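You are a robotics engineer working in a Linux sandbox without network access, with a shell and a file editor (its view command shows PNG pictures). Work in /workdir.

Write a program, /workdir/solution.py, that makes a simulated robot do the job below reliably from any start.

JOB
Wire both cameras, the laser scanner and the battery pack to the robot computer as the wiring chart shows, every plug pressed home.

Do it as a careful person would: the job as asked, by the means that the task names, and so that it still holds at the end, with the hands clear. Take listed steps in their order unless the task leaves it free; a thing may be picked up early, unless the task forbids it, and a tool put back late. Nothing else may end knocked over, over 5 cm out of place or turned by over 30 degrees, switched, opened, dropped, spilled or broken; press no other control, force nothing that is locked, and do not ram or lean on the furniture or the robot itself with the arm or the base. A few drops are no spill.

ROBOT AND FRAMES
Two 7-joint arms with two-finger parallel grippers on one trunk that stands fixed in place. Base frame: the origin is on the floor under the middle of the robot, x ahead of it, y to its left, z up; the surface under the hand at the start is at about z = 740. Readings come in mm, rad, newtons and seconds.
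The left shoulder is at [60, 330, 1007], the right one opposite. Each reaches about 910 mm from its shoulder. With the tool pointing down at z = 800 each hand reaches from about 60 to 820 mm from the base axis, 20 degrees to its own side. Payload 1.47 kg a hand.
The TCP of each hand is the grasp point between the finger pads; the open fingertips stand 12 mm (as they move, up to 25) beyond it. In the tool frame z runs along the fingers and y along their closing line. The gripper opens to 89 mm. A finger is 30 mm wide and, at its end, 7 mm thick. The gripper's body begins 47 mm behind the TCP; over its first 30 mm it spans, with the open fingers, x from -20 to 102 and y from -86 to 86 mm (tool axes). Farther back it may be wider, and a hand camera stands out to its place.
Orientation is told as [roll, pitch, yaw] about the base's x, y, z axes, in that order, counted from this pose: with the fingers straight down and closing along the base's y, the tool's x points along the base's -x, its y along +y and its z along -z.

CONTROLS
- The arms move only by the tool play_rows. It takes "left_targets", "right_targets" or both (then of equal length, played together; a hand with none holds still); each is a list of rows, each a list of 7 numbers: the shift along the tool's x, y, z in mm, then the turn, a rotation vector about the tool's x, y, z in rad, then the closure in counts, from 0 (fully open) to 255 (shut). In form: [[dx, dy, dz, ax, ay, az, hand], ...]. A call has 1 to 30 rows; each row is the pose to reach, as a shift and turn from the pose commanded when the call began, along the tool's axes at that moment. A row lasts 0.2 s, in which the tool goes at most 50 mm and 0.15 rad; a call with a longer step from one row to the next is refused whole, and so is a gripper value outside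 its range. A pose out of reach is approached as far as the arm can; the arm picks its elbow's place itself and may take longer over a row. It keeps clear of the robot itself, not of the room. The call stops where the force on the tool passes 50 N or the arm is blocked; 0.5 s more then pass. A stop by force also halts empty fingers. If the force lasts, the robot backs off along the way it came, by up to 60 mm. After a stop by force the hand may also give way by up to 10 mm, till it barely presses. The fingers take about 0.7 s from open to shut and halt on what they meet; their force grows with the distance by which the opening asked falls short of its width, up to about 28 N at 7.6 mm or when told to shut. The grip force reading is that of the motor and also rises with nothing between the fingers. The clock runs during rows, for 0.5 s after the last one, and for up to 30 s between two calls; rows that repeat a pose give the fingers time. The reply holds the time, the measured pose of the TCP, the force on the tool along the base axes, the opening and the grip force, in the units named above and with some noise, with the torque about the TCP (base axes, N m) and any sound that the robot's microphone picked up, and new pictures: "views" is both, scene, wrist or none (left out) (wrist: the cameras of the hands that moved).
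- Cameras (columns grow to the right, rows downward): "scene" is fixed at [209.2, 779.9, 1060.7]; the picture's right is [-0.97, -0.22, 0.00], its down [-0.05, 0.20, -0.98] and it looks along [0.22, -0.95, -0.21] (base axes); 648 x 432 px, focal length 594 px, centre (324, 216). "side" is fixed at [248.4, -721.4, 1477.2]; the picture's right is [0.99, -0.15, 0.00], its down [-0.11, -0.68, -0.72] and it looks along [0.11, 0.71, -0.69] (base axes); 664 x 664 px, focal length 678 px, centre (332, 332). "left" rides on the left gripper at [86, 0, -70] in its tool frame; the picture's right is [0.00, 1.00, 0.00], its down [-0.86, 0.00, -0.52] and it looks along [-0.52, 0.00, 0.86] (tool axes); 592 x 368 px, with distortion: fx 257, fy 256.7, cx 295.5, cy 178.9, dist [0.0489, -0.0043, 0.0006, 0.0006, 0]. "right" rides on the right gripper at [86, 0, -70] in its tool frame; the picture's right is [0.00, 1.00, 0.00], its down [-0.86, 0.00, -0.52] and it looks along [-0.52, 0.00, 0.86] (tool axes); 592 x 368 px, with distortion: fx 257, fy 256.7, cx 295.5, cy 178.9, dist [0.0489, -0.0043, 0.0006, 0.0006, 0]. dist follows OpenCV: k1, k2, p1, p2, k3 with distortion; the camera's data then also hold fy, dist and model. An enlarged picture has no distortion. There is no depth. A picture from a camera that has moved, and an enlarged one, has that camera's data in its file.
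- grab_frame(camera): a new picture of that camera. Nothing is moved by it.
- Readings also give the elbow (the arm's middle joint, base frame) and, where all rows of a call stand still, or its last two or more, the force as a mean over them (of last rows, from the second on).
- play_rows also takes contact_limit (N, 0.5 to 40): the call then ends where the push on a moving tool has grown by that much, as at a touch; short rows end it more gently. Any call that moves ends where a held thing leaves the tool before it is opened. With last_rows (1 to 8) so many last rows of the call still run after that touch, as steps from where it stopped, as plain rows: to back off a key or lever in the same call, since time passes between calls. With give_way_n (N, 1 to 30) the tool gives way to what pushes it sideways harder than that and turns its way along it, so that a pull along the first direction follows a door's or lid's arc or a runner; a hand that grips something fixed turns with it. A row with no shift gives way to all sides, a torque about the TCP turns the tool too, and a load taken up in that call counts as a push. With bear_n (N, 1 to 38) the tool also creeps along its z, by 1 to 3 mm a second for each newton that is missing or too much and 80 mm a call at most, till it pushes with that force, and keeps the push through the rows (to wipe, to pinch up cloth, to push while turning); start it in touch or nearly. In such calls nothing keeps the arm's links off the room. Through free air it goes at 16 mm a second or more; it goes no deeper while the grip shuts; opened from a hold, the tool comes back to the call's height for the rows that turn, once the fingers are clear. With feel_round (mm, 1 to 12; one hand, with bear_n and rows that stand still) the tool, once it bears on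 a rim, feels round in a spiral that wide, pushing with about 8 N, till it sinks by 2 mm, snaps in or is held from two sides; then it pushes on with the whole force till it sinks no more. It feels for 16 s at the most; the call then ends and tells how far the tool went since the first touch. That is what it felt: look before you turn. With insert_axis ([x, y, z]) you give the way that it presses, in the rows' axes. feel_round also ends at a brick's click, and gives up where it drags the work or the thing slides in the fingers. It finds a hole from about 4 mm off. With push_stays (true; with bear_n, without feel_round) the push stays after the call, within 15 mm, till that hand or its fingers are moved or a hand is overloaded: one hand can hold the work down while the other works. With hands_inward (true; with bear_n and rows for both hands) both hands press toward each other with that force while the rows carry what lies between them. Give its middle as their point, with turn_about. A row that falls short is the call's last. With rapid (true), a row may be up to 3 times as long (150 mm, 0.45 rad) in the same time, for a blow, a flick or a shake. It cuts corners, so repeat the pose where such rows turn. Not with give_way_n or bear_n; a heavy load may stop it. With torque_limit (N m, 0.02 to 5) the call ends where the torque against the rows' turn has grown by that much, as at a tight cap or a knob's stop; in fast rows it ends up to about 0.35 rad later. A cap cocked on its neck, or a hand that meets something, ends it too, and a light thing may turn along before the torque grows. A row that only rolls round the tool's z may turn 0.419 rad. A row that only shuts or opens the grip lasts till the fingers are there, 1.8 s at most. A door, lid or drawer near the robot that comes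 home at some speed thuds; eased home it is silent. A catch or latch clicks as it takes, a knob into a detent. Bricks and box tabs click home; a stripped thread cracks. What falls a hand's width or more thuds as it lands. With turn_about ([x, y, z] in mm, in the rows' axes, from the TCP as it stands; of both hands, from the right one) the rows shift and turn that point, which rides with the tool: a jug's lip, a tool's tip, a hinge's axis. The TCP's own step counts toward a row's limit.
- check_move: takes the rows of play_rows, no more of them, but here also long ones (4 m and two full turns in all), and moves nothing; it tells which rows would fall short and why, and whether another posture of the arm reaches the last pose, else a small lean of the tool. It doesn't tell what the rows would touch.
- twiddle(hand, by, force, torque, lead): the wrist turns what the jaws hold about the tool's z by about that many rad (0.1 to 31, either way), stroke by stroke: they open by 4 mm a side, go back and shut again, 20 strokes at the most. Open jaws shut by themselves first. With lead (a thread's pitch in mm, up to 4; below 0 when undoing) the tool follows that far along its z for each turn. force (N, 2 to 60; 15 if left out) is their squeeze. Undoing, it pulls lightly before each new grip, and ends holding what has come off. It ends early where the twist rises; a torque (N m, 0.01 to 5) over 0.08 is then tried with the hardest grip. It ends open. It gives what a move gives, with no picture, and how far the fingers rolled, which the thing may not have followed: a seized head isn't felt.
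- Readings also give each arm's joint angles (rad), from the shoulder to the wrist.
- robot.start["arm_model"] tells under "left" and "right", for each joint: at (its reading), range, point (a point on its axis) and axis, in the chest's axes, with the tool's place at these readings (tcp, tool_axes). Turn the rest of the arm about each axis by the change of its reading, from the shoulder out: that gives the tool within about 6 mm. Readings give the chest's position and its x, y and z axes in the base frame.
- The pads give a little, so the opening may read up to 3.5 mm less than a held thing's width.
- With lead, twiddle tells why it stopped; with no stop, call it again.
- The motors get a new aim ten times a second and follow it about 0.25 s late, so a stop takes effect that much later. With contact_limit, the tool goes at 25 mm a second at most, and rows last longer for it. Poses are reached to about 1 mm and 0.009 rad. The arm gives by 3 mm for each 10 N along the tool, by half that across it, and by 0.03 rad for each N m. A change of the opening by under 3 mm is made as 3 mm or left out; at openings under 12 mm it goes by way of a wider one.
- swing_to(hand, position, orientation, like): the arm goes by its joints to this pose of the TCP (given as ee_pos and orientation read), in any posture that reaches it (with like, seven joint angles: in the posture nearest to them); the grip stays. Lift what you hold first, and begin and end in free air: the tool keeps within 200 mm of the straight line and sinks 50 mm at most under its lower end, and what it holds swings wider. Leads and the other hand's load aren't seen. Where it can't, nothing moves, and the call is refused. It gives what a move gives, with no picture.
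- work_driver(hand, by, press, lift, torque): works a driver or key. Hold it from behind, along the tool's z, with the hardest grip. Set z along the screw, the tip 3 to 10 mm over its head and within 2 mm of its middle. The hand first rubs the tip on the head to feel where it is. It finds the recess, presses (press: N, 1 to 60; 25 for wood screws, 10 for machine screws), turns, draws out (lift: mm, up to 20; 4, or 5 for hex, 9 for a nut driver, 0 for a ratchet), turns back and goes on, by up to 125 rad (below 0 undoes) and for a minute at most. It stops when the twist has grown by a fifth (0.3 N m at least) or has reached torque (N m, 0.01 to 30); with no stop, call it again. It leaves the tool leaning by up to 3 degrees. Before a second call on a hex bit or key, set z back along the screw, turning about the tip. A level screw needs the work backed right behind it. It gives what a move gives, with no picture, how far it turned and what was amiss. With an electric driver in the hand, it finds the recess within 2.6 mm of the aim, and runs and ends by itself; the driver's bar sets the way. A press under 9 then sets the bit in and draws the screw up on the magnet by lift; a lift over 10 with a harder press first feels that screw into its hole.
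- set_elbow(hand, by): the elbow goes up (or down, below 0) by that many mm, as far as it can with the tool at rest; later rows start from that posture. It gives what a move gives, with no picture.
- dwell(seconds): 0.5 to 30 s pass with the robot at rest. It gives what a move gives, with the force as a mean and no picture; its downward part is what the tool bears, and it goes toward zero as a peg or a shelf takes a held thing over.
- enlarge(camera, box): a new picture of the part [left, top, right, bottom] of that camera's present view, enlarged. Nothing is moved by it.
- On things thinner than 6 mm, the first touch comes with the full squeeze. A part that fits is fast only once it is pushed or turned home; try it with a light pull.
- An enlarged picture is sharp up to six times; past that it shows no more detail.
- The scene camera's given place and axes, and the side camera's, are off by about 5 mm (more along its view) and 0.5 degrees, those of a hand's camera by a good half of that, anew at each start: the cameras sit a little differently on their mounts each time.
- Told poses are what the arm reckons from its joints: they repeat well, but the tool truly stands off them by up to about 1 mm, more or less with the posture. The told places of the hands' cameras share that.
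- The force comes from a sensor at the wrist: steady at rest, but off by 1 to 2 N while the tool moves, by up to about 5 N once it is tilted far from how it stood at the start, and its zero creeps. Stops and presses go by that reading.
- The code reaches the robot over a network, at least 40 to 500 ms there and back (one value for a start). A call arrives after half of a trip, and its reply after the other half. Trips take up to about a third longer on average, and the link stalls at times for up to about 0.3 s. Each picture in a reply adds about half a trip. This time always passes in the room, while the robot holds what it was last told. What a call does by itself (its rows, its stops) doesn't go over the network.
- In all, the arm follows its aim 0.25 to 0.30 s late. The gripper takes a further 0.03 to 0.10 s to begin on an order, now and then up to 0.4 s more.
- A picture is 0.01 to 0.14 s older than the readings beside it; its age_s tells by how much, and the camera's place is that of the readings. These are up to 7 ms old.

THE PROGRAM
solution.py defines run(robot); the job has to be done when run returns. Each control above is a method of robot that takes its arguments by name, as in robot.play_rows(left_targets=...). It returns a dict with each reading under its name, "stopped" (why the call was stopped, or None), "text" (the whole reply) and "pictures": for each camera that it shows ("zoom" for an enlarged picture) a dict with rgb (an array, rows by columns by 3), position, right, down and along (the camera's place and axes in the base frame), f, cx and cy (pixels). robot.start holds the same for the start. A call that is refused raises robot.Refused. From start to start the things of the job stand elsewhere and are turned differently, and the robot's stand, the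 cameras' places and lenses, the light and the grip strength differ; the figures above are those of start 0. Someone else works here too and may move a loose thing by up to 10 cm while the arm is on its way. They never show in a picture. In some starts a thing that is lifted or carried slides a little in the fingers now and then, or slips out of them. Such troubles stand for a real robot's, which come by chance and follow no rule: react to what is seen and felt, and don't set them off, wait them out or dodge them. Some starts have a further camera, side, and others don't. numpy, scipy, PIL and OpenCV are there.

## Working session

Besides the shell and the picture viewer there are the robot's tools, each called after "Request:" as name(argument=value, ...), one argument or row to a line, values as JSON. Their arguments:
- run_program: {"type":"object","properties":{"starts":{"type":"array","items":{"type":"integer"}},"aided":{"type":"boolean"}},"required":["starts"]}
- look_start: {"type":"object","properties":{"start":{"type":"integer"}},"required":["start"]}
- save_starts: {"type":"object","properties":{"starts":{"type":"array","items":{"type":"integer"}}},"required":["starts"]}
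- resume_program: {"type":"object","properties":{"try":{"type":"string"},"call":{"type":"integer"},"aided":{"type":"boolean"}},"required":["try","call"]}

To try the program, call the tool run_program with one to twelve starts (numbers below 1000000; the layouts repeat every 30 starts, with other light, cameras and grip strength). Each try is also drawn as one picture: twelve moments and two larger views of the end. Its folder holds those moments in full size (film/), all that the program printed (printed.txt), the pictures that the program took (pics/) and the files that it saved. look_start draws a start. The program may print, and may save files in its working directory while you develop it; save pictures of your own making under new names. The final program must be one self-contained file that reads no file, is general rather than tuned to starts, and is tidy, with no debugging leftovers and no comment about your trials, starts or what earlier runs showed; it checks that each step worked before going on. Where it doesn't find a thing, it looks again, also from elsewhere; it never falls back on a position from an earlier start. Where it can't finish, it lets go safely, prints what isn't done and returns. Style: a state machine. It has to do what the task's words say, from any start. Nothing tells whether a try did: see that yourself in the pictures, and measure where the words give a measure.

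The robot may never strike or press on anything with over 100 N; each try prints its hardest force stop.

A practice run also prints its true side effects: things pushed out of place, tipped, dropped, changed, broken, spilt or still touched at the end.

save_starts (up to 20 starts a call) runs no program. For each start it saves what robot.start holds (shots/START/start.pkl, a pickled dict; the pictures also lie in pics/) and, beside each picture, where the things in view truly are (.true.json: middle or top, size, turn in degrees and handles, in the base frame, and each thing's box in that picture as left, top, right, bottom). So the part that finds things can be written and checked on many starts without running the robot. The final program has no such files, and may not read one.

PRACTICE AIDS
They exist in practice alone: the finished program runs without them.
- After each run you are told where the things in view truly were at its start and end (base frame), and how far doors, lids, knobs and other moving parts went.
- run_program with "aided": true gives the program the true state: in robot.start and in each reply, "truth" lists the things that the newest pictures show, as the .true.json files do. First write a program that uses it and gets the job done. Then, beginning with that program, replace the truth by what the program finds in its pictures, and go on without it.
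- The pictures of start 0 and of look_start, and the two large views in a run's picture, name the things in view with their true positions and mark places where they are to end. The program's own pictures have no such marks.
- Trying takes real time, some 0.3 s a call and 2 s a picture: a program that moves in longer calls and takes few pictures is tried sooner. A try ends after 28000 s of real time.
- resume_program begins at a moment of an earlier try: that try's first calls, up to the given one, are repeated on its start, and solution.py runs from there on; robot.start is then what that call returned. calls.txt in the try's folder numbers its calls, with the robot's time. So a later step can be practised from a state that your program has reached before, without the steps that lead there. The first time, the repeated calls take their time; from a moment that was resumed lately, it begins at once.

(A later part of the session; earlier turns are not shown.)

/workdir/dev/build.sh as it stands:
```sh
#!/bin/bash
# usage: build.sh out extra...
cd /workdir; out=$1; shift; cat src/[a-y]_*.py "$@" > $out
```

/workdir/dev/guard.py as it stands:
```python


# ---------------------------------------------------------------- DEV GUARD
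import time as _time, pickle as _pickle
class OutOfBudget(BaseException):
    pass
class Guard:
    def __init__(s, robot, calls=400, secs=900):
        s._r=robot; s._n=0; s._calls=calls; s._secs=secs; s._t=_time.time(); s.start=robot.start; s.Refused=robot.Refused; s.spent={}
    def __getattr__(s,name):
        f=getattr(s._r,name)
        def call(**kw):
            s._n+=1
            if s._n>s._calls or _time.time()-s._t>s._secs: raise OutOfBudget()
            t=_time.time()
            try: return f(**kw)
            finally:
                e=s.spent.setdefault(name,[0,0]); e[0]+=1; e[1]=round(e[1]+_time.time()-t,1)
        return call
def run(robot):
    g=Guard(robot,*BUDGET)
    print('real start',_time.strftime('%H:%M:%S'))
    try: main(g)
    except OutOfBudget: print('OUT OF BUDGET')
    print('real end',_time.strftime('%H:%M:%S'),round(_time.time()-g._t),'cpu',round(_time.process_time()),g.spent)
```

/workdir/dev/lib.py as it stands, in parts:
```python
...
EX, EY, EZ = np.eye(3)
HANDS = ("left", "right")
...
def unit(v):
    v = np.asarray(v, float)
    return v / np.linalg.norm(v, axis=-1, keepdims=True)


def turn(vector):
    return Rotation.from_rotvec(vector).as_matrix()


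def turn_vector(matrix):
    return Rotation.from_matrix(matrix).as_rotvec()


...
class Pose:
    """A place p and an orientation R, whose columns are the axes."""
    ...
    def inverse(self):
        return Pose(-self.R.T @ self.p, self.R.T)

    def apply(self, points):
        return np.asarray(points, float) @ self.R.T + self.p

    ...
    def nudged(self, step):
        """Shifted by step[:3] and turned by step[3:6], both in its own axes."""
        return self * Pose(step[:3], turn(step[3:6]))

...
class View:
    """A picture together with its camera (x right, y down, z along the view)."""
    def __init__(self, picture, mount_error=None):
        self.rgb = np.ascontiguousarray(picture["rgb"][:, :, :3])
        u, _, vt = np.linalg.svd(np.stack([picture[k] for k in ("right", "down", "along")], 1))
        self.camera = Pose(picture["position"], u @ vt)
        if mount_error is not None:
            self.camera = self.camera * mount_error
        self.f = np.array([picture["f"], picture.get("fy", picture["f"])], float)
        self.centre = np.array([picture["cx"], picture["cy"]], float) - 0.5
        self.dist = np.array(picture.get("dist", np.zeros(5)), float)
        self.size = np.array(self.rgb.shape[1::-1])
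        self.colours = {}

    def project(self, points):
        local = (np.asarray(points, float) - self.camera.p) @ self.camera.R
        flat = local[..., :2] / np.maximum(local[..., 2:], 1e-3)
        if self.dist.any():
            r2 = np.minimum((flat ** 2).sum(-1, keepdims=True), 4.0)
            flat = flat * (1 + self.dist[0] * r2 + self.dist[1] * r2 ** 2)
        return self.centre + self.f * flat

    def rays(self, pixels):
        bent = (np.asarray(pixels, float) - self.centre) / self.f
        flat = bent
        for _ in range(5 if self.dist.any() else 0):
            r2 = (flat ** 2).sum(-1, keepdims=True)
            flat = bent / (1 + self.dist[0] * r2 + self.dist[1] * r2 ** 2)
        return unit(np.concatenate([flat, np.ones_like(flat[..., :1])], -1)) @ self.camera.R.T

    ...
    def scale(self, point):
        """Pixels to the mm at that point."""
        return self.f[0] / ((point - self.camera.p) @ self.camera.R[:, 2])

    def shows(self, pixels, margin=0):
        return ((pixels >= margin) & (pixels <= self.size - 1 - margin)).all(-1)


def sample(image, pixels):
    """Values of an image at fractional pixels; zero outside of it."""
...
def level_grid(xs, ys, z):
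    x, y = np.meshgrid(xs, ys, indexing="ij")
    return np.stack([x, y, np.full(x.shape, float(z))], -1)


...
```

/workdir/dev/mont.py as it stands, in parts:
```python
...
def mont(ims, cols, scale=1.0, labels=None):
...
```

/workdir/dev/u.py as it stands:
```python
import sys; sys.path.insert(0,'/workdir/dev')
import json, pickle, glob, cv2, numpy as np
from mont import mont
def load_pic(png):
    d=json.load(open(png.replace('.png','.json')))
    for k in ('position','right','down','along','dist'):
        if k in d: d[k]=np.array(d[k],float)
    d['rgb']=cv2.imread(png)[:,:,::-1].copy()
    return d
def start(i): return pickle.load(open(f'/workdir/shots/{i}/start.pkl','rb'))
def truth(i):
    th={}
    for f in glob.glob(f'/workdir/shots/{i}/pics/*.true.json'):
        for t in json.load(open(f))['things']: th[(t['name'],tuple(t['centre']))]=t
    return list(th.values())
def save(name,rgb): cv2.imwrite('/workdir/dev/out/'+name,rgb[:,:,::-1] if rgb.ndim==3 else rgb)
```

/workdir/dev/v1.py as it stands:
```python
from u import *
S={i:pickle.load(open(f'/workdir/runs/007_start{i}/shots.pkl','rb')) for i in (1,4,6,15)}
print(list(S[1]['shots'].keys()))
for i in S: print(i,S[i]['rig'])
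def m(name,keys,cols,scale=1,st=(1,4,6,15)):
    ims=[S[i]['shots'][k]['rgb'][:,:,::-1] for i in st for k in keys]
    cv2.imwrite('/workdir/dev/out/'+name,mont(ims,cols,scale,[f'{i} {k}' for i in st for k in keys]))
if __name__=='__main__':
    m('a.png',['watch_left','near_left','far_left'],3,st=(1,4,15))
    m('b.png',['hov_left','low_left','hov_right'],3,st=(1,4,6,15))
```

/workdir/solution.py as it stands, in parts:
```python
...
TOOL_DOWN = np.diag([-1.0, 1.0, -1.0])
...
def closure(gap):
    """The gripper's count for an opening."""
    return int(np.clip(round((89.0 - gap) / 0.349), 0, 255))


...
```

View /workdir/dev/out/a.png

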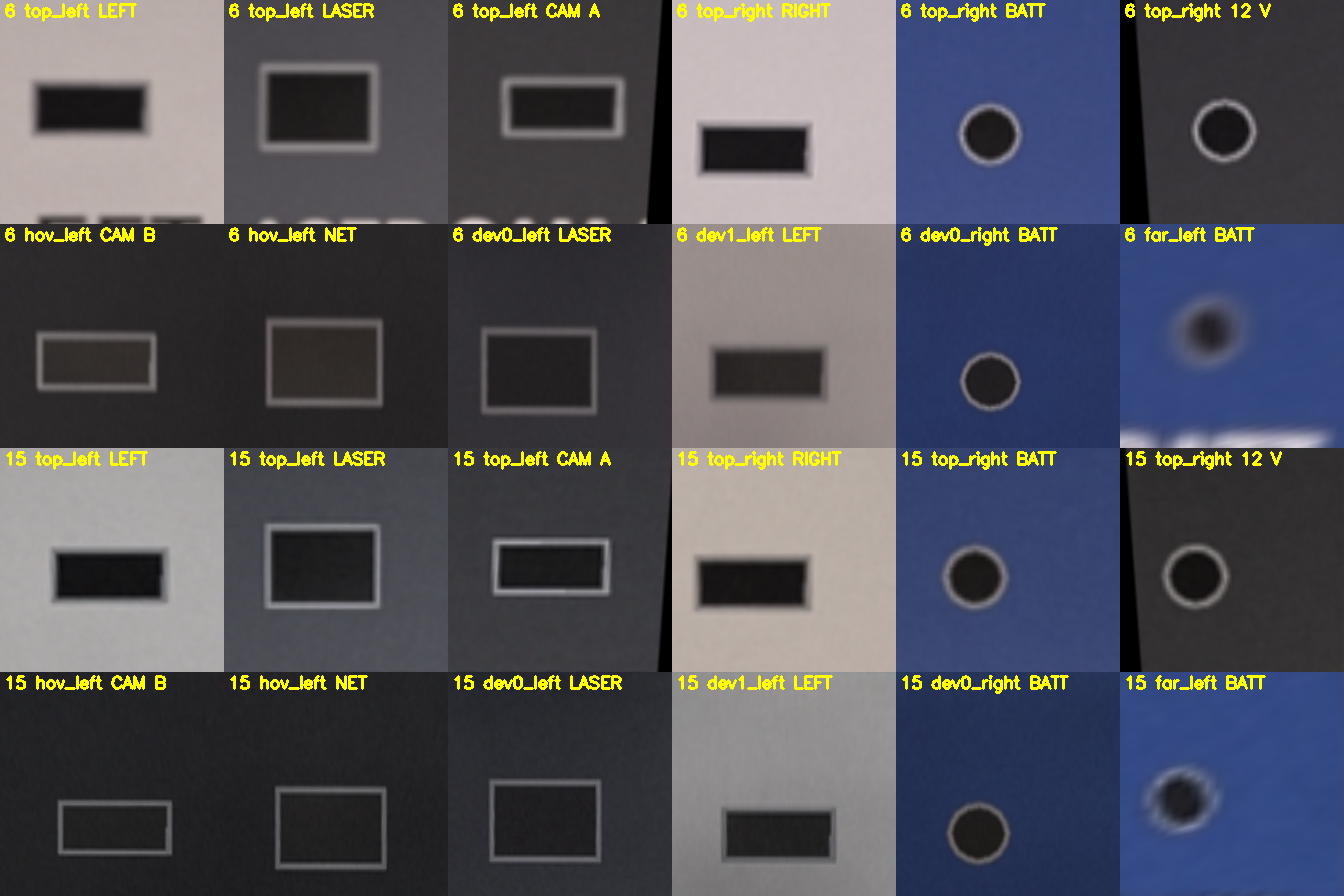

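```bash
cd /workdir; cat > src/e_rig.py <<'E'

# ---------------------------------------------------------------- the rig

BENCH = 740.0

# Half sizes (x, y) of the holes and how round their corners are.
HOLES = {"usb": (2.85, 6.6, 0.0), "net": (4.6, 6.35, 0.0), "barrel": (3.15, 3.15, 3.15)}
RIM = 0.8

# Each socket: its place from the middle of the computer's row of ports, its
# kind, and how light the top round it is (0 is the hole, 1 the rim).
SOCKETS = {
    "LEFT": ((15, 205, 790), "usb", 2.0),
    "LASER": ((-14, 127, 780), "net", 0.3),
    "CAM A": ((0, 54, 790), "usb", 0.1),
    "CAM B": ((0, 18, 790), "usb", 0.1),
    "NET": ((0, -18, 790), "net", 0.1),
    "12 V": ((0, -54, 790), "barrel", 0.1),
    "BATT": ((-10, -128, 785), "barrel", 0.4),
    "RIGHT": ((15, -205, 790), "usb", 2.0),
}


def socket_scores(view, name, place, reach, step):
    """How much the picture looks like that socket at each level offset from a place."""
    _, kind, top = SOCKETS[name]
    half_x, half_y, corner = HOLES[kind]
    xs, ys = (step * np.arange(-n, n + 1) for n in (int((half_x + 3) / step), int((half_y + 3) / step)))
    beyond = np.abs(level_grid(xs, ys, 0)[..., :2]) - [half_x - corner, half_y - corner]
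    outside = np.linalg.norm(np.maximum(beyond, 0), axis=2) + np.minimum(beyond.max(2), 0) - corner
    pattern = np.clip(outside / step + 0.5, 0, 1) + (top - 1) * np.clip((outside - RIM) / step + 0.5, 0, 1)
    to_mm = np.linalg.inv(view.project(place + np.eye(3)[:2]) - view.project(place))
    blur = np.minimum(np.hypot(1.1 * np.linalg.norm(to_mm, axis=0), 0.15), 3.0) / step
    pattern = cv2.GaussianBlur(pattern.astype(np.float32), (0, 0), sigmaX=blur[1], sigmaY=blur[0])

    n = int(reach / step)
    xs, ys = (step * np.arange(-n - len(v) // 2, n + len(v) // 2 + 1) for v in (xs, ys))
    pixels = view.project(level_grid(place[0] + xs, place[1] + ys, place[2]))
    patch = sample(view.rgb.mean(2).astype(np.float32), pixels)
    patch += np.random.default_rng(0).normal(0, 0.7, patch.shape).astype(np.float32)
    scores = cv2.matchTemplate(patch, pattern, cv2.TM_CCOEFF_NORMED)
    unseen = cv2.matchTemplate(np.float32(~view.shows(pixels)), np.ones_like(pattern), cv2.TM_CCORR)
    return np.where(unseen < 0.5, scores, 0)


def peak(scores):
    """The best offset from the middle of a score map, in its steps, and the score."""
    i, j = np.unravel_index(scores.argmax(), scores.shape)
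    at = np.array([i, j], float)
    if not (0 < i < scores.shape[0] - 1 and 0 < j < scores.shape[1] - 1):
        return at * 0, 0.0
    for axis, (a, b, c) in enumerate((scores[i - 1:i + 2, j], scores[i, j - 1:j + 2])):
        at[axis] += 0.5 * (a - c) / min(a - 2 * b + c, -1e-9)
    return at - (np.array(scores.shape) - 1) / 2, float(scores[i, j])


def spot_socket(view, name, place, reach):
    """The pixel of a socket that is expected near a place, or None."""
    if not view.shows(view.project(place), 5) or view.scale(place) < 0:
        return None
    step = float(np.clip(0.8 / view.scale(place), 0.15, 0.4))
    offset, score = peak(socket_scores(view, name, place, reach, step))
    return view.project(place + [*(offset * step), 0]) if score > 0.72 else None
E
./dev/build.sh dev/lib.py; cd dev; cat > s2.py <<'E'
from v1 import *
exec(open('lib.py').read())
np.set_printoptions(precision=2,suppress=True,linewidth=200)
obs=[]
for i in S:
  for k,p in S[i]['shots'].items():
    v=View(p); row=[]
    for n in SOCKETS:
        c=S[i]['rig']+SOCKETS[n][0]
        if not v.shows(v.project(c),5) or v.scale(c)<0: continue
        step=float(np.clip(0.8 / v.scale(c), 0.15, 0.4))
        off,sc=peak(socket_scores(v,n,c,12,step)); row.append(f'{n}:{sc:.2f}({off[0]*step:.0f},{off[1]*step:.0f})')
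        if sc>.72: obs.append((i,k,p['hand'],n,v.project(c+[*(off*step),0]),sc))
    if i==4 and row: print(k,' '.join(row))
pickle.dump(obs,open('out/obs.pkl','wb')); print(len(obs))
E
time python s2.py | tail -n +6
```

```text
watch_left LEFT:0.60(-2,-0) LASER:0.79(1,6) CAM A:0.83(0,7) CAM B:0.87(0,8) NET:0.75(0,9) 12 V:0.59(5,3) BATT:0.89(-0,11) RIGHT:0.93(-2,11)
near_left LEFT:0.48(-8,-3) LASER:0.71(0,7) CAM A:0.92(-0,7) CAM B:0.93(-0,8) NET:0.90(-0,8) 12 V:0.86(-0,9) BATT:0.89(-1,11) RIGHT:0.97(-2,11)
far_left NET:0.37(-9,6) 12 V:0.92(-0,9) BATT:0.94(-1,11) RIGHT:0.97(-2,11)
fing_left LASER:0.70(0,7) CAM A:0.91(-0,7) CAM B:0.93(-0,8) NET:0.94(-0,8) 12 V:0.92(-0,9)
watch_right LEFT:0.94(-4,4) LASER:0.94(-3,4) CAM A:0.00(0,0) CAM B:0.00(0,0) NET:0.87(-3,3) 12 V:0.57(5,-0) BATT:0.50(-3,4) RIGHT:0.56(-10,5)
near_right LEFT:0.97(-5,3) LASER:0.96(-4,4) CAM A:0.28(8,8) CAM B:0.69(-4,3) NET:0.95(-3,3) 12 V:0.94(-3,3) BATT:0.86(-4,3) RIGHT:0.43(3,-2)
far_right LEFT:0.98(-5,3) LASER:0.97(-4,4) CAM A:0.37(-10,7) CAM B:0.84(-4,3)
fing_right CAM A:0.44(-10,6) CAM B:0.87(-3,3) NET:0.97(-3,3) 12 V:0.96(-3,3) BATT:0.95(-4,3)
plug1_left BATT:0.24(-11,1)
pre_left BATT:0.96(-4,3) RIGHT:0.97(-6,5)
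hov_left CAM B:0.92(-1,4) NET:0.90(-1,4) 12 V:0.93(-1,5)
other_left LEFT:0.36(9,-6) LASER:0.96(-4,4) CAM A:0.27(-10,6) CAM B:0.86(-4,3) NET:0.91(-3,3) 12 V:0.96(-3,3) BATT:0.92(-4,3)
low_left CAM B:0.62(-3,3) NET:0.61(-3,4) 12 V:0.82(-3,5)
dev0_left LEFT:0.14(8,-6) LASER:0.90(-0,6)
dev1_left LEFT:0.98(-2,5)
top_left LEFT:0.98(-0,4) LASER:0.95(1,6) CAM A:0.90(1,6)
hov_right CAM A:0.81(-9,2) CAM B:0.81(-9,4) NET:0.86(-8,5)
other_right LASER:0.62(0,7) CAM A:0.91(-0,8) CAM B:0.89(-0,8) NET:0.90(-0,8) 12 V:0.88(-0,9) BATT:0.91(-1,11) RIGHT:0.41(11,2)
low_right CAM A:0.46(-12,2) CAM B:0.48(-11,3) NET:0.62(-11,6)
dev0_right BATT:0.95(-8,4)
dev1_right RIGHT:0.97(-10,4)
top_right 12 V:0.95(-8,0) BATT:0.96(-8,2) RIGHT:0.97(-9,4)
245
real	0m3.972s
user	0m3.535s
sys	0m0.469s
```

```bash
cd /workdir/dev; cat > s3.py <<'E'
from v1 import *
exec(open('lib.py').read())
np.set_printoptions(precision=2,suppress=True,linewidth=200)
obs=[o for o in pickle.load(open('out/obs.pkl','rb')) if o[5]>.8]
names=list(SOCKETS); st=list(S); L0=np.array([SOCKETS[n][0] for n in names],float)
views={(o[0],o[1]):View(S[o[0]]['shots'][o[1]]) for o in obs}
poses=[]
def pid(i,k):
    p=S[i]['shots'][k]; key=(i,p['hand'],*np.round(p['position']/3))
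    for j,(ii,h,pp) in enumerate(poses):
        if ii==i and h==p['hand'] and np.linalg.norm(pp-p['position'])<3: return j
    poses.append((i,p['hand'],np.array(p['position']))); return len(poses)-1
P=np.array([pid(o[0],o[1]) for o in obs]); I=np.array([st.index(o[0]) for o in obs]); H=np.array([HANDS.index(o[2]) for o in obs]); N=np.array([names.index(o[3]) for o in obs])
CP=np.array([views[o[0],o[1]].camera.p for o in obs]); CR=np.array([views[o[0],o[1]].camera.R for o in obs])
RAY=np.array([views[o[0],o[1]].rays(o[4])@views[o[0],o[1]].camera.R for o in obs]); F=np.array([views[o[0],o[1]].f[0] for o in obs])
rig=np.array([S[i]['rig'] for i in st])
def unpack(x):
    a=np.split(x,np.cumsum([24,16,48,8]))
    return a[0].reshape(8,3),a[1].reshape(4,4),a[2].reshape(4,2,6),a[3].reshape(4,2),a[4].reshape(-1,6)
def res(x,raw=False):
    L,r,m,fs,e=unpack(x)
    W=L0[N]+L[N]; W=W+r[I,3:]*np.stack([-W[:,1],W[:,0],0*W[:,0]],1)+rig[I]+r[I,:3]
    loc=np.einsum('ni,nij->nj',W-CP-e[P,:3],CR)-m[I,H,:3]
    loc=Rotation.from_rotvec(-m[I,H,3:]-e[P,3:]).apply(loc)
    d=(loc[:,:2]/loc[:,2:]*(1+fs[I,H,None])-RAY[:,:2]/RAY[:,2:])*F[:,None]
    if raw: return d
    d=d/.3; d=d/(1+(d/3)**2)**.25
    return np.concatenate([d.ravel(),(L/[5,5,5]).ravel(),[L[2:6,0].sum()*100,L[2:6,1].sum()*100],(r/[20,20,.3,.01]).ravel(),(m/[2,2,3,.005,.005,.005]).ravel(),(fs/.005).ravel(),(e/[.6,.6,.6,.001,.001,.001]).ravel()])
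sol=least_squares(res,np.zeros(96+6*len(poses)),x_scale='jac')
L,r,m,fs,e=unpack(sol.x)
for n,l in zip(names,L0+L): print(n,l)
print('rig',r*[1,1,1,57.3]); print('mount',(m*[1,1,1,57.3,57.3,57.3]).reshape(-1,6)); print('f',fs*100); print('arm err sd',(e*[1,1,1,57.3,57.3,57.3]).std(0))
d=res(sol.x,True); print('px rms',d.std(0),np.median(np.abs(d),0)); 
for o,dd in zip(obs,d):
    if np.abs(dd).max()>1: print(o[0],o[1],o[3],round(o[5],2),dd)
pickle.dump(dict(m=m,rig=rig+r[:,:3],st=st),open('out/cal.pkl','wb'))
E
time python s3.py | tail -n +6
```

```text
LEFT [ 14.07 205.09 787.93]
LASER [-13.94 128.07 777.98]
CAM A [  0.03  54.02 787.92]
CAM B [  0.03  18.01 787.86]
NET [ -0.01 -18.02 787.92]
12 V [ -0.04 -54.01 787.89]
BATT [ -10.09 -128.02  781.92]
RIGHT [  13.91 -205.05  787.7 ]
rig [[-0.15  2.91  0.09 -0.01]
 [-0.37  3.35 -0.11  0.01]
 [ 0.07  1.66  0.   -0.05]
 [-0.39  1.88 -0.04  0.04]]
mount [[-0.99  2.46 -5.03 -0.14  0.22  0.23]
 [ 2.09 -0.27  1.33 -0.26  0.08 -0.36]
 [-0.86 -0.67 -1.01  0.19 -0.1  -0.14]
 [-0.43  2.44  1.91  0.   -0.07  0.23]
 [ 0.37 -0.3   5.71  0.14 -0.04 -0.14]
 [ 0.05  1.   -1.76 -0.37 -0.22 -0.29]
 [ 1.45  1.11  1.19  0.14 -0.13 -0.05]
 [-1.46  0.38  3.17 -0.1  -0.19 -0.01]]
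f [[-0.05 -0.08]
 [-0.04  0.1 ]
 [ 0.16  0.12]
 [-0.04  0.03]]
arm err sd [0.15 0.16 0.13 0.01 0.01 0.01]
px rms [0.11 0.11] [0.04 0.05]
real	0m2.158s
user	0m3.663s
sys	0m0.132s
```

```bash
cd /workdir; python - <<'E'
s=open('src/e_rig.py').read()
for a,b in (('(15, 205, 790)','(14, 205, 788)'),('(-14, 127, 780)','(-14, 128, 778)'),('54, 790','54, 788'),('18, 790','18, 788'),('-128, 785','-128, 782'),('(15, -205, 790)','(14, -205, 788)')): s=s.replace(a,b)
s+='''

class Rig:
    """Where the rig stands and how the hand cameras sit, from all sockets seen so far."""

    def __init__(self, origin):
        self.first = np.array([origin[0], origin[1], 0.0])
        self.values = np.zeros(15)
        self.sightings = []

    @property
    def origin(self):
        return self.first + self.values[:3]

    def socket(self, name):
        return self.origin + SOCKETS[name][0]

    def mount_error(self, hand):
        values = self.values[3:].reshape(2, 6)[HANDS.index(hand)]
        return Pose(values[:3], turn(values[3:]))

    def learn(self, picture, hand, names, reach):
        """Take in those of the named sockets that the picture shows; returns how many."""
        told, view = View(picture), View(picture, self.mount_error(hand))
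        count = len(self.sightings)
        for name in names:
            pixel = spot_socket(view, name, self.socket(name), reach)
            if pixel is not None:
                place = told.camera.inverse().apply(self.first + SOCKETS[name][0])
                ray = told.rays(pixel) @ told.camera.R
                doubt = np.hypot(0.25 / view.scale(self.socket(name)), 0.15)
                self.sightings.append((HANDS.index(hand), place, told.camera.R, ray, doubt))
        if len(self.sightings) > count:
            self.adjust()
        return len(self.sightings) - count

    def adjust(self):
        hands, places, axes, rays, doubts = (np.array(v) for v in zip(*self.sightings))
        spread = np.array([30, 30, 1.0] + 2 * [1.6, 1.6, 3.5, 0.004, 0.004, 0.004])

        def misses(values):
            mounts = values[3:].reshape(2, 6)[hands]
            seen = Rotation.from_rotvec(-mounts[:, 3:]).apply(places + values[:3] @ axes - mounts[:, :3])
            miss = np.cross(seen, rays) / doubts[:, None]
            miss /= (1 + (miss ** 2).sum(1, keepdims=True) / 4) ** 0.4
            return np.concatenate([miss.ravel(), values / spread])

        self.values = least_squares(misses, self.values, x_scale=spread, max_nfev=60).x
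'''
open('src/e_rig.py','w').write(s)
E
./dev/build.sh dev/lib.py; cd dev; cat > s4.py <<'E'
from v1 import *
exec(open('lib.py').read())
import time
np.set_printoptions(precision=1,suppress=True,linewidth=200)
cal=pickle.load(open('out/cal.pkl','rb'))
for sub in (['near','far'],['near','far','top'],['near','far','hov'],['near','far','top','hov'],['near','far','pre','hov'],['near','far','pre','top'],['near','far','pre','top','hov','dev0','dev1']):
  out=[]; t=time.time()
  for a,i in enumerate(S):
    r=Rig(S[i]['rig'])
    for j,k in enumerate(sub):
        for h in HANDS: r.learn(S[i]['shots'][k+'_'+h],h,SOCKETS,12 if j==0 else 8)
    e=[r.mount_error(h).apply([0,0,135])-Pose(cal['m'][a,b,:3],turn(cal['m'][a,b,3:])).apply([0,0,135]) for b,h in enumerate(HANDS)]
    out.append(np.concatenate([r.origin-cal['rig'][a],*e]))
  out=np.array(out); print(sub,'rig',np.abs(out[:,:3]).max(0),'cam max',np.abs(out[:,3:].reshape(-1,3)).max(0),'rms',np.sqrt((out[:,3:].reshape(-1,3)**2).mean(0)),'z',out[:,2],round(time.time()-t,1))
E
time python s4.py | tail -n +6
```

```text
['near', 'far'] rig [3.5 2.2 0.5] cam max [1.8 2.5 3.8] rms [0.9 1.2 2.3] z [-0.5  0.1  0.1  0.5] 0.7
['near', 'far', 'top'] rig [1.  0.3 0.4] cam max [0.4 1.4 1. ] rms [0.2 0.7 0.5] z [ 0.  -0.4  0.2 -0.4] 1.0
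['near', 'far', 'hov'] rig [1.3 0.2 0.4] cam max [0.4 0.5 1.5] rms [0.3 0.3 0.6] z [ 0.2 -0.4 -0.1 -0.4] 1.1
['near', 'far', 'top', 'hov'] rig [0.8 1.2 0.7] cam max [1.  0.6 0.8] rms [0.6 0.4 0.5] z [-0.2 -0.2 -0.1 -0.7] 1.5
['near', 'far', 'pre', 'hov'] rig [0.3 0.7 0.7] cam max [0.9 0.5 0.8] rms [0.4 0.3 0.5] z [ 0.7 -0.2 -0.1 -0.2] 1.3
['near', 'far', 'pre', 'top'] rig [0.3 0.1 0.5] cam max [0.3 0.8 0.7] rms [0.2 0.3 0.3] z [ 0.  -0.5  0.2 -0.4] 1.2
['near', 'far', 'pre', 'top', 'hov', 'dev0', 'dev1'] rig [0.4 0.2 0.2] cam max [0.3 0.4 0.7] rms [0.1 0.2 0.4] z [ 0.2 -0.1 -0.2  0.1] 2.2
real	0m9.692s
user	0m8.822s
sys	0m0.696s
```

```bash
cd /workdir; cat > src/f_plug.py <<'E'

# ---------------------------------------------------------------- plugs in pictures
# A plug's frame: x toward its tip, y across its width, z through its thickness.

def rounded_box(middle, half, radius):
    """Points whose hull is a box with rounded edges."""
    steps = np.array(np.meshgrid(*3 * [[-1, -0.45, 0, 0.45, 1]])).reshape(3, -1).T
    ways = unit(steps[np.abs(steps).max(1) == 1])
    corners = np.array(np.meshgrid(*3 * [[-1, 1]])).reshape(3, -1).T
    return np.vstack([middle + c * (np.array(half) - radius) + radius * ways[(ways * c >= 0).all(1)]
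                      for c in corners])


def cone(x0, r0, x1, r1):
    angles = np.linspace(0, 2 * np.pi, 16, endpoint=False)
    return np.array([[x, r * np.cos(a), r * np.sin(a)] for x, r in ((x0, r0), (x1, r1)) for a in angles])


class Lead:
    """One lead: its colour, the shape of its two plugs and the sockets that it joins."""

    def __init__(self, name, port, device, length, hue, tint, body, rounding, tip):
        self.name, self.port, self.device, self.length = name, port, device, length
        self.hue, self.tint = hue, np.array(tint, np.float32)
        self.half = np.array(body) / 2
        self.rounding = rounding
        self.keyless = SOCKETS[port][1] == "barrel"
        self.depth = tip[0]
        self.nose = np.array([self.half[0] + self.depth, 0, 0])
        self.body = rounded_box(np.zeros(3), self.half, rounding)
        self.tip = rounded_box(self.nose - [self.depth / 2, 0, 0], np.array(tip) / 2, 0.5)
        self.boot = cone(-self.half[0], 3.5, -self.half[0] - 10, 2.7)
        self.stub = cone(-self.half[0] - 9, 2.3, -self.half[0] - 18, 2.3)

    def layers(self, view):
        """The picture's mask of this colour, and how strongly each pixel is tinted with it."""
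        if self.name not in view.colours:
            rgb = cv2.GaussianBlur(view.rgb.astype(np.float32), (0, 0), 0.7)
            hue, saturation, value = cv2.split(cv2.cvtColor(rgb, cv2.COLOR_RGB2HSV))
            mask = np.abs((hue - self.hue[0] + 180) % 360 - 180) < self.hue[1]
            mask &= (saturation > 0.36) & (saturation * value > 9)
            view.colours[self.name] = mask.astype(np.float32), rgb @ self.tint
        return view.colours[self.name]


LEADS = (
    Lead("red", "12 V", "BATT", 245, (356, 13), (1, -1, 0), (24, 12, 12), 3.5, (10, 5.5, 5.5)),
    Lead("green", "NET", "LASER", 285, (135, 22), (0, 1, -1), (28, 17, 12), 1.2, (13, 12, 8)),
    Lead("orange", "CAM B", "LEFT", 325, (23, 13), (1, 0, -1), (28, 17, 10), 1.2, (9, 12, 4.5)),
    Lead("purple", "CAM A", "RIGHT", 365, (264, 20), (0, -1, 1), (28, 17, 10), 1.2, (9, 12, 4.5)),
)


def hull(view, points):
    """The points that make the outline of a convex part, in order, and their pixels."""
    pixels = view.project(points)
    order = cv2.convexHull(pixels.astype(np.float32), returnPoints=False)[:, 0]
    return points[order], pixels[order]


def within(polygon, pixels, margin):
    edges = np.roll(polygon, -1, 0) - polygon
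    normals = unit(edges[:, ::-1] * [1, -1] + 1e-12)
    return (((pixels[:, None] - polygon) * normals).sum(2) < margin).all(1)


def outline(view, lead, pose):
    """Points along the free outline of a plug's coloured parts, and their normals in the picture."""
    body, boot, tip, stub = (hull(view, pose.apply(part)) for part in (lead.body, lead.boot, lead.tip, lead.stub))
    from_ahead = (view.camera.p - pose.p) @ pose.R[:, 0] > lead.half[0]
    scale = view.scale(pose.p)
    points, normals = [], []
    for (corners, pixels), covers in ((body, [boot, stub] + [tip] * int(from_ahead)), (boot, [body, stub])):
        edges = np.roll(pixels, -1, 0) - pixels
        run = np.concatenate([[0], np.cumsum(np.linalg.norm(edges, axis=1))])
        stations = np.arange(0, run[-1], scale)
        k = np.searchsorted(run, stations, "right") - 1
        share = ((stations - run[k]) / (run[k + 1] - run[k]))[:, None]
        at = pixels[k] + share * edges[k]
        free = view.shows(at, 3)
        for _, cover in covers:
            free &= ~within(cover, at, 0.4 * scale)
        points.append((corners[k] + share * (np.roll(corners, -1, 0) - corners)[k])[free])
        normals.append(unit(edges[k][:, ::-1] * [1, -1])[free])
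    return np.vstack(points), np.vstack(normals)


def edge_offsets(view, lead, points, normals, reach):
    """How far outward, in mm, the colour's edge lies from each outline point; nan where none is."""
    mask, tint = lead.layers(view)
    scale = view.scale(points.mean(0))
    steps = np.arange(-int(2 * reach * scale) - 8, int(2 * reach * scale) + 9) / 2
    pixels = view.project(points)[:, None] + steps[:, None] * normals[:, None]
    inside, level = sample(mask, pixels), sample(tint, pixels)
    fall = level[:, 4:-8] - level[:, 8:-4]
    ends = (inside[:, :-12] > 0.5) & (inside[:, 12:] < 0.5)
    steps = steps[6:-6]
    crest = np.zeros(fall.shape, bool)
    crest[:, 1:-1] = (fall[:, 1:-1] >= fall[:, :-2]) & (fall[:, 1:-1] > fall[:, 2:])
    merit = np.where(ends & crest, fall / (1 + (steps / (reach * scale)) ** 2), 0)
    rows, k = np.arange(len(points)), np.clip(merit.argmax(1), 1, len(steps) - 2)
    a, b, c = fall[rows, k - 1], fall[rows, k], fall[rows, k + 1]
    found = steps[k] + 0.25 * (a - c) / np.minimum(a - 2 * b + c, -1e-6)
    return np.where(merit.max(1) > 2, found / scale, np.nan)


def fit_plug(views, lead, pose, reaches=(5, 4, 3, 2, 1.5, 1, 1), holds=None):
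    """Move a plug's pose till its outline meets the colour's edges in all views.

    holds(pose) may give further misses, each in units of its own doubt.  Returns the
    pose and, for each view, the share of the outline that has an edge on it.
    """
    nudges = np.diag([0.1, 0.1, 0.1, 0.005, 0.005, 0.005])
    shares = np.zeros(len(views))
    for reach in reaches:
        slopes, misses = [np.diag([0.3, 0.3, 0.3, 4, 4, 4])], [np.zeros(6)]
        for n, view in enumerate(views):
            points, normals = outline(view, lead, pose) if view.scale(pose.p) > 0 else ([], [])
            shares[n] = 0
            if len(points) < 20:
                continue
            offsets = edge_offsets(view, lead, points, normals, reach)
            scale, found = view.scale(pose.p), np.isfinite(offsets)
            doubt = np.hypot(0.8 / scale, 0.1)
            shares[n] = (np.abs(offsets[found]) < 0.3 + 1.2 * doubt).sum() / len(points)
            local, normals, offsets = pose.inverse().apply(points[found]), normals[found], offsets[found]
            weight = 0.5 / doubt / np.hypot(1, offsets / max(reach / 3, doubt)) ** 1.5
            moved = np.array([view.project(pose.nudged(nudge).apply(local)) for nudge in nudges])
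            slope = ((moved - view.project(points[found])) * normals).sum(2).T / scale / nudges.diagonal()
            slopes.append(slope * weight[:, None])
            misses.append(offsets * weight)
        if holds:
            miss = holds(pose)
            slopes.append(np.array([holds(pose.nudged(n)) - miss for n in nudges]).T / nudges.diagonal())
            misses.append(-miss)
        pose = pose.nudged(np.linalg.lstsq(np.vstack(slopes), np.concatenate(misses), rcond=None)[0])
    return pose, shares
E
./dev/build.sh dev/lib.py; cd dev; cat > p1.py <<'E'
from v1 import *
exec(open('lib.py').read())
np.set_printoptions(precision=2,suppress=True,linewidth=200)
cal=pickle.load(open('out/cal.pkl','rb'))
def cview(i,k):
    p=S[i]['shots'][k]; m=cal['m'][cal['st'].index(i),HANDS.index(p['hand'])]
    return View(p,Pose(m[:3],turn(m[3:])))
def tplugs(i):
    T=[t for t in truth(i) if 'plug' in t['name']]; out=[]
    for t in T:
        L=[l for l in LEADS if l.name in t['name']][0]; o=[u for u in T if u['name']==t['name'] and u is not t][0]
        y=np.radians(t['yaw']); d=np.array([-np.sin(y),np.cos(y),0]); d*=np.sign(d@(np.array(t['centre'])-o['centre']))
        out.append((L,Pose(np.array(t['centre'])-d*(L.depth-10)/2,np.stack([d,np.cross(EZ,d),EZ],1)),t))
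    return out
def draw(v,L,P,half=34,size=260):
    c=v.project(P.p); s=v.scale(P.p); k=size/(2*half*s)
    M=np.array([[k,0,size/2-k*c[0]],[0,k,size/2-k*c[1]]]); im=cv2.warpAffine(v.rgb,M,(size,size),flags=cv2.INTER_CUBIC)
    if im.mean()<60: im=np.clip(im*2.0,0,255).astype(np.uint8)
    im=im[:,:,::-1].copy()
    pts,_=outline(v,L,P)
    for q in v.project(pts)*k+M[:,2]: cv2.circle(im,tuple(np.round(q*8).astype(int)),5,(0,255,255),-1,cv2.LINE_AA,3)
    cv2.polylines(im,[np.round((hull(v,P.apply(L.tip))[1]*k+M[:,2])*8).astype(np.int32)],True,(255,0,0),1,cv2.LINE_AA,3)
    return im
if __name__=='__main__':
  ims=[];lab=[]
  for i in S:
    for L,P,t in tplugs(i):
        ks=[k for k in S[i]['shots'] if k.split('_')[0] in('near','far','prez','pre','plug0','plug1','plug2')]
        vs=[(k,cview(i,k)) for k in ks]; vs=[(k,v) for k,v in vs if v.scale(P.p)>1.2 and v.shows(v.project(P.p),25*v.scale(P.p))]
        if len(vs)<2: continue
        Q,sh=fit_plug([v for k,v in vs],L,P)
        e=P.inverse()*Q
        print(i,L.name,t['size'],'d',e.p,np.degrees(turn_vector(e.R)),'z',Q.p[2].round(1),sh)
        if i==4:
            for k,v in vs:
                if v.scale(P.p)>2.5: ims.append(draw(v,L,Q,size=330)); lab.append(k)
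  cv2.imwrite('out/a.png',mont(ims[:15],5,1,lab))
E
time python p1.py | tail -n +6
```

```text
1 green [17.0, 12.0, 51.0] d [ 0.72  0.06 -0.21] [-2.57  0.73  0.04] z 745.8 [0.82 0.95 1.   0.99 1.  ]
1 green [17.0, 12.0, 51.0] d [-0.66  0.2  -1.06] [ 1.98 -0.68  0.69] z 744.9 [0.76 0.79 0.98 1.  ]
1 red [12.0, 12.0, 48.0] d [ 3.65 -0.76 -2.05] [-13.55  -8.76   2.7 ] z 744.0 [1.   0.99 0.86]
1 red [12.0, 12.0, 48.0] d [ 0.21 -0.14 -0.17] [12.46  2.21  1.21] z 745.8 [0.92 0.96 0.93 0.83 0.  ]
1 orange [17.0, 10.0, 47.0] d [ 0.78 -0.34 -0.01] [-3.59  2.42 -0.04] z 745.0 [0.91 1.   0.71]
1 orange [17.0, 10.0, 47.0] d [-1.43  0.24 -0.37] [3.46 0.36 0.86] z 744.6 [0.94 0.97 0.79]
1 purple [17.0, 10.0, 47.0] d [ 1.49  0.43 -0.16] [1.38 2.01 0.19] z 744.8 [0.91 0.99 0.98]
4 green [17.0, 12.0, 51.0] d [ 1.98 -0.46 -1.3 ] [ 3.61 -3.66  0.84] z 744.7 [0.9  0.79 0.49 0.67 0.98 0.97]
4 green [17.0, 12.0, 51.0] d [-1.2   0.33 -1.1 ] [2.88 0.28 0.75] z 744.9 [0.87 0.83 0.94 0.99 0.99 1.  ]
4 red [12.0, 12.0, 48.0] d [ 1.49  0.5  -0.22] [-15.26  -2.35   0.91] z 745.8 [0.97 1.   0.95 0.07]
4 red [12.0, 12.0, 48.0] d [-0.8  -0.78 -0.23] [14.24  2.6   0.99] z 745.8 [1.   1.   0.95 0.91]
4 orange [17.0, 10.0, 47.0] d [ 1.93 -0.3  -0.62] [-2.89  0.61 -0.74] z 744.4 [0.9  0.97 1.   0.75]
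4 orange [17.0, 10.0, 47.0] d [-1.33 -0.15 -0.47] [ 3.32  1.28 -0.24] z 744.5 [0.99 0.93 1.  ]
4 purple [17.0, 10.0, 47.0] d [ 1.52  0.49 -0.33] [1.93 0.26 0.29] z 744.7 [0.92 0.96 1.  ]
6 green [17.0, 12.0, 51.0] d [-1.07  0.1  -0.69] [ 0.11 -4.62  0.35] z 745.3 [0.78 0.99 0.67 0.99 1.  ]
6 green [17.0, 12.0, 51.0] d [ 0.18  2.04 -2.24] [-3.39 -1.77 -0.17] z 743.8 [0.54 0.39 0.99 0.97]
6 red [12.0, 12.0, 48.0] d [-0.25 -0.64  0.36] [-16.61  -4.49   0.29] z 746.4 [1.   0.92 0.97]
6 red [12.0, 12.0, 48.0] d [ 0.78 -0.3   0.23] [-15.7    0.5    0.31] z 747.2 [0.77 0.8 ]
6 orange [17.0, 10.0, 47.0] d [-0.1  -0.07  0.01] [-2.45  1.07 -0.6 ] z 745.0 [0.75 1.   1.   0.99 0.63]
6 orange [17.0, 10.0, 47.0] d [ 0.18 -0.44 -1.41] [ 3.42 -9.42  0.19] z 743.6 [0.77 0.96 0.52]
6 purple [17.0, 10.0, 47.0] d [-0.07 -0.24 -0.08] [1.51 0.77 0.48] z 744.9 [0.9  0.62 0.52]
15 green [17.0, 12.0, 51.0] d [-0.7  -0.25 -0.14] [-0.39  0.18  0.  ] z 745.9 [0.73 0.82 0.82 1.   1.  ]
15 green [17.0, 12.0, 51.0] d [-0.38 -0.57 -1.6 ] [ 3.06 -0.71  0.57] z 744.4 [0.65 0.95 1.   1.  ]
15 red [12.0, 12.0, 48.0] d [1.09 0.23 0.59] [-16.76   7.96  -1.46] z 746.6 [0.99 0.93 0.61]
15 red [12.0, 12.0, 48.0] d [ 0.92 -0.97 -1.19] [10.47 -1.31 -0.36] z 744.8 [0.94 0.93 0.9  0.79 0.89]
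15 orange [17.0, 10.0, 47.0] d [ 0.22  0.78 -0.04] [2.71 1.76 0.66] z 745.0 [0.62 1.   1.   0.96 0.78]
15 orange [17.0, 10.0, 47.0] d [ 0.19 -0.51 -0.88] [5.05 2.26 0.52] z 744.1 [1.  0.9]
15 purple [17.0, 10.0, 47.0] d [ 0.32  0.43 -0.14] [-2.35  1.77 -0.19] z 744.9 [0.87 0.94 0.57 0.89]
real	0m3.249s
user	0m2.411s
sys	0m0.452s
```

View /workdir/dev/out/a.png

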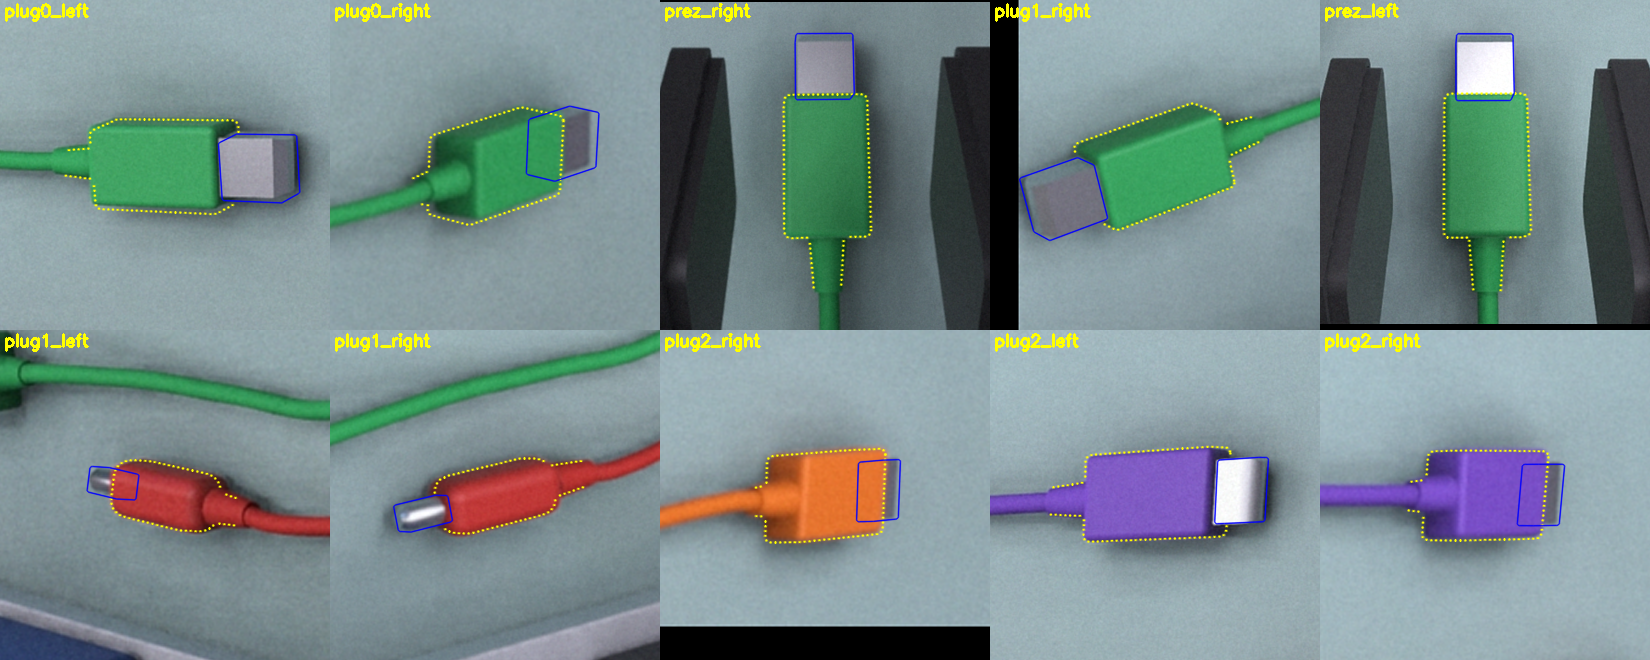

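```bash
cd /workdir/dev; cat > p2.py <<'E'
from p1 import *
import sys
def mk(L,x):
    L.half=np.array(x[:3])/2; L.body=rounded_box(np.zeros(3),L.half,x[3]); L.nose=np.array([L.half[0]+L.depth,0,0])
    L.boot=cone(-L.half[0],x[4],-L.half[0]-10,x[5])
C=float(sys.argv[1])
def layers(self, view):
    if self.name not in view.colours:
        rgb = cv2.GaussianBlur(view.rgb.astype(np.float32), (0, 0), 0.7)
        hue, saturation, value = cv2.split(cv2.cvtColor(rgb, cv2.COLOR_RGB2HSV))
        mask = np.abs((hue - self.hue[0] + 180) % 360 - 180) < self.hue[1]
        mask &= (saturation > 0.36) & (saturation * value > 9)
        view.colours[self.name] = mask.astype(np.float32), (rgb @ self.tint)*(100+C)/(value+C)
    return view.colours[self.name]
Lead.layers=layers
data=[]
for i in S:
    for L,P,t in tplugs(i):
        ks=[k for k in S[i]['shots'] if k.split('_')[0] in('prez','pre','plug0','plug1','plug2')]
        vs=[cview(i,k) for k in ks]; vs=[v for v in vs if v.scale(P.p)>1.5 and v.shows(v.project(P.p),25*v.scale(P.p))]
        vs=[v for v in vs if fit_plug([v],L,P)[1][0]>.6]
        if len(vs)>=2: data.append([L,P,vs])
for L in LEADS:
    D=[d for d in data if d[0] is L]; x=np.array([*(2*L.half),L.rounding,3.5,2.7])
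    for it in range(5):
        A=[];b=[]; mk(L,x); free=[]
        for d in D:
            free.append(d[1].inverse()*fit_plug(d[2],L,d[1])[0])
            for v in d[2]:
                P,_=fit_plug([v],L,d[1],holds=lambda P:np.array([P.R[2,0]*500,P.R[2,1]*500,(P.p[2]-740-L.half[2].round())*20]))
                pts,n=outline(v,L,P); o=edge_offsets(v,L,pts,n,1.); ok=np.abs(o)<.8
                ray=unit(pts-v.camera.p); N=n@v.camera.R[:,:2].T; N=unit(N-ray*(N*ray).sum(1,keepdims=True))@P.R; loc=P.inverse().apply(pts)
                boot=loc[:,0]<-L.half[0]-.01; s=(-loc[:,0]-L.half[0])/10; rr=np.hypot(N[:,1],N[:,2])
                J=np.where(boot[:,None],np.stack([np.abs(N[:,0])*0,0*s,0*s,0*s,(1-s)*rr,s*rr],1),np.concatenate([np.abs(N)/2,(1-np.abs(N).sum(1))[:,None],np.zeros((len(N),2))],1))
                w=v.scale(P.p)/3; A.append(J[ok]*w); b.append(o[ok]*w)
        A=np.vstack(A+[np.eye(6)]); b=np.concatenate(b+[np.zeros(6)]); dx=np.linalg.lstsq(A,b,rcond=None)[0]; x+=dx; x[3]=np.clip(x[3],.1,5.5)
    f=np.array([[*e.p,*np.degrees(turn_vector(e.R))] for e in free])
    print(L.name,len(D),x,'rms',b.std().round(3),'free: mean',f.mean(0),'sd',f.std(0))
E
for c in 10000 60 15; do python p2.py $c | tail -n 4; done
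```

```text
red 5 [26.63 11.03 10.78  2.65  4.15  2.77] rms 0.14 free: mean [ 0.34 -0.47 -0.47 -1.03  0.46  0.33] sd [0.97 0.34 0.36 1.06 0.57 0.38]
green 7 [27.82 16.85 11.95  1.56  3.83  2.66] rms 0.085 free: mean [-0.09  0.19 -0.33  1.1  -1.19  0.41] sd [1.09 0.9  0.66 2.12 2.24 0.34]
orange 2 [27.95 16.48  9.92  1.44  4.03  2.6 ] rms 0.103 free: mean [-1.03  0.58  0.81  0.06  0.23 -0.03] sd [1.54 0.35 1.08 0.58 0.21 0.12]
purple 4 [27.91 16.71 10.    1.56  3.79  2.66] rms 0.075 free: mean [ 0.66  0.24 -0.04  0.26  0.23  0.13] sd [0.72 0.3  0.15 0.84 0.8  0.27]
red 5 [26.77 11.12 11.02  2.75  4.21  2.91] rms 0.125 free: mean [ 0.37 -0.48 -0.58 -0.78 -0.09  0.28] sd [1.05 0.31 0.35 1.23 0.51 0.42]
green 7 [27.86 16.93 12.03  1.61  3.86  2.69] rms 0.099 free: mean [-0.09  0.19 -0.26  1.1  -1.48  0.43] sd [1.11 0.9  0.65 2.16 2.38 0.36]
orange 2 [28.13 16.91 10.61  1.82  4.47  2.78] rms 0.08 free: mean [-0.    0.57  0.13  0.05  0.07 -0.07] sd [1.7  0.39 1.17 0.17 0.2  0.11]
purple 4 [28.1  16.86 10.34  1.83  3.87  2.71] rms 0.081 free: mean [ 0.65  0.21 -0.02  0.09 -0.09  0.13] sd [0.74 0.32 0.15 0.76 0.58 0.27]
red 5 [26.78 11.1  11.11  2.78  4.19  2.91] rms 0.126 free: mean [ 0.39 -0.48 -0.62 -0.84 -0.18  0.33] sd [1.09 0.3  0.36 1.16 0.66 0.48]
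green 7 [27.88 16.95 12.04  1.64  3.87  2.69] rms 0.11 free: mean [-0.09  0.19 -0.25  1.14 -1.53  0.44] sd [1.1  0.91 0.66 2.2  2.33 0.37]
orange 2 [28.24 17.03 10.85  2.    4.58  2.84] rms 0.082 free: mean [ 0.19  0.55  0.01 -0.08  0.05 -0.05] sd [1.61 0.39 1.1  0.04 0.23 0.14]
purple 4 [28.13 16.89 10.46  1.9   3.89  2.72] rms 0.088 free: mean [ 0.61  0.21  0.02 -0.04 -0.19  0.12] sd [0.77 0.31 0.18 0.88 0.48 0.28]
```

```bash
cd /workdir; python - <<'E'
s=open('src/f_plug.py').read()
s=s.replace("mask.astype(np.float32), rgb @ self.tint","mask.astype(np.float32), (rgb @ self.tint) * 200 / (value + 100)")
s=s.replace("(24, 12, 12), 3.5","(27.5, 11.6, 11.6), 3.8").replace("), 1.2, (","), 1.6, (").replace("cone(-self.half[0], 3.5,","cone(-self.half[0], 3.85,")
open('src/f_plug.py','w').write(s)
E
cat > dev/e5.py <<'E'
BUDGET=(40,300)
def main(robot):
    shots={}; last=dict(robot.start); h='left'
    def pose(h): return Pose(last[h+'_ee_pos'],Rotation.from_euler('xyz',last[h+'_orientation']).as_matrix()@TOOL_DOWN)
    v=View(robot.start['pictures']['scene'])
    def shot(name):
        c=v.project(pose(h).apply([0,0,-110])); r=185*v.scale(pose(h).p); box=[max(0,c[0]-r*.8),max(0,c[1]-r),c[0]+r*.8,c[1]+r]
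        shots[name]=dict(robot.enlarge(camera='scene',box=[int(b) for b in box])['pictures']['zoom'],tool=pose(h).__dict__,gap=last[h+'_finger_gap'])
    last.update(robot.play_rows(left_targets=[[0,k*20,k*20,0,0,0,closure(28)] for k in range(1,8)])); shot('side')
    last.update(robot.play_rows(left_targets=[[0,0,0,0,0,k*1.57/8,closure(28)] for k in range(1,9)])); shot('front28')
    last.update(robot.play_rows(left_targets=[[0,0,0,0,0,0,closure(15)]]*2)); shot('front15')
    _pickle.dump(shots,open('shots.pkl','wb'))
E
./dev/build.sh solution.py dev/e5.py dev/guard.py
```

```text
(no output)
```

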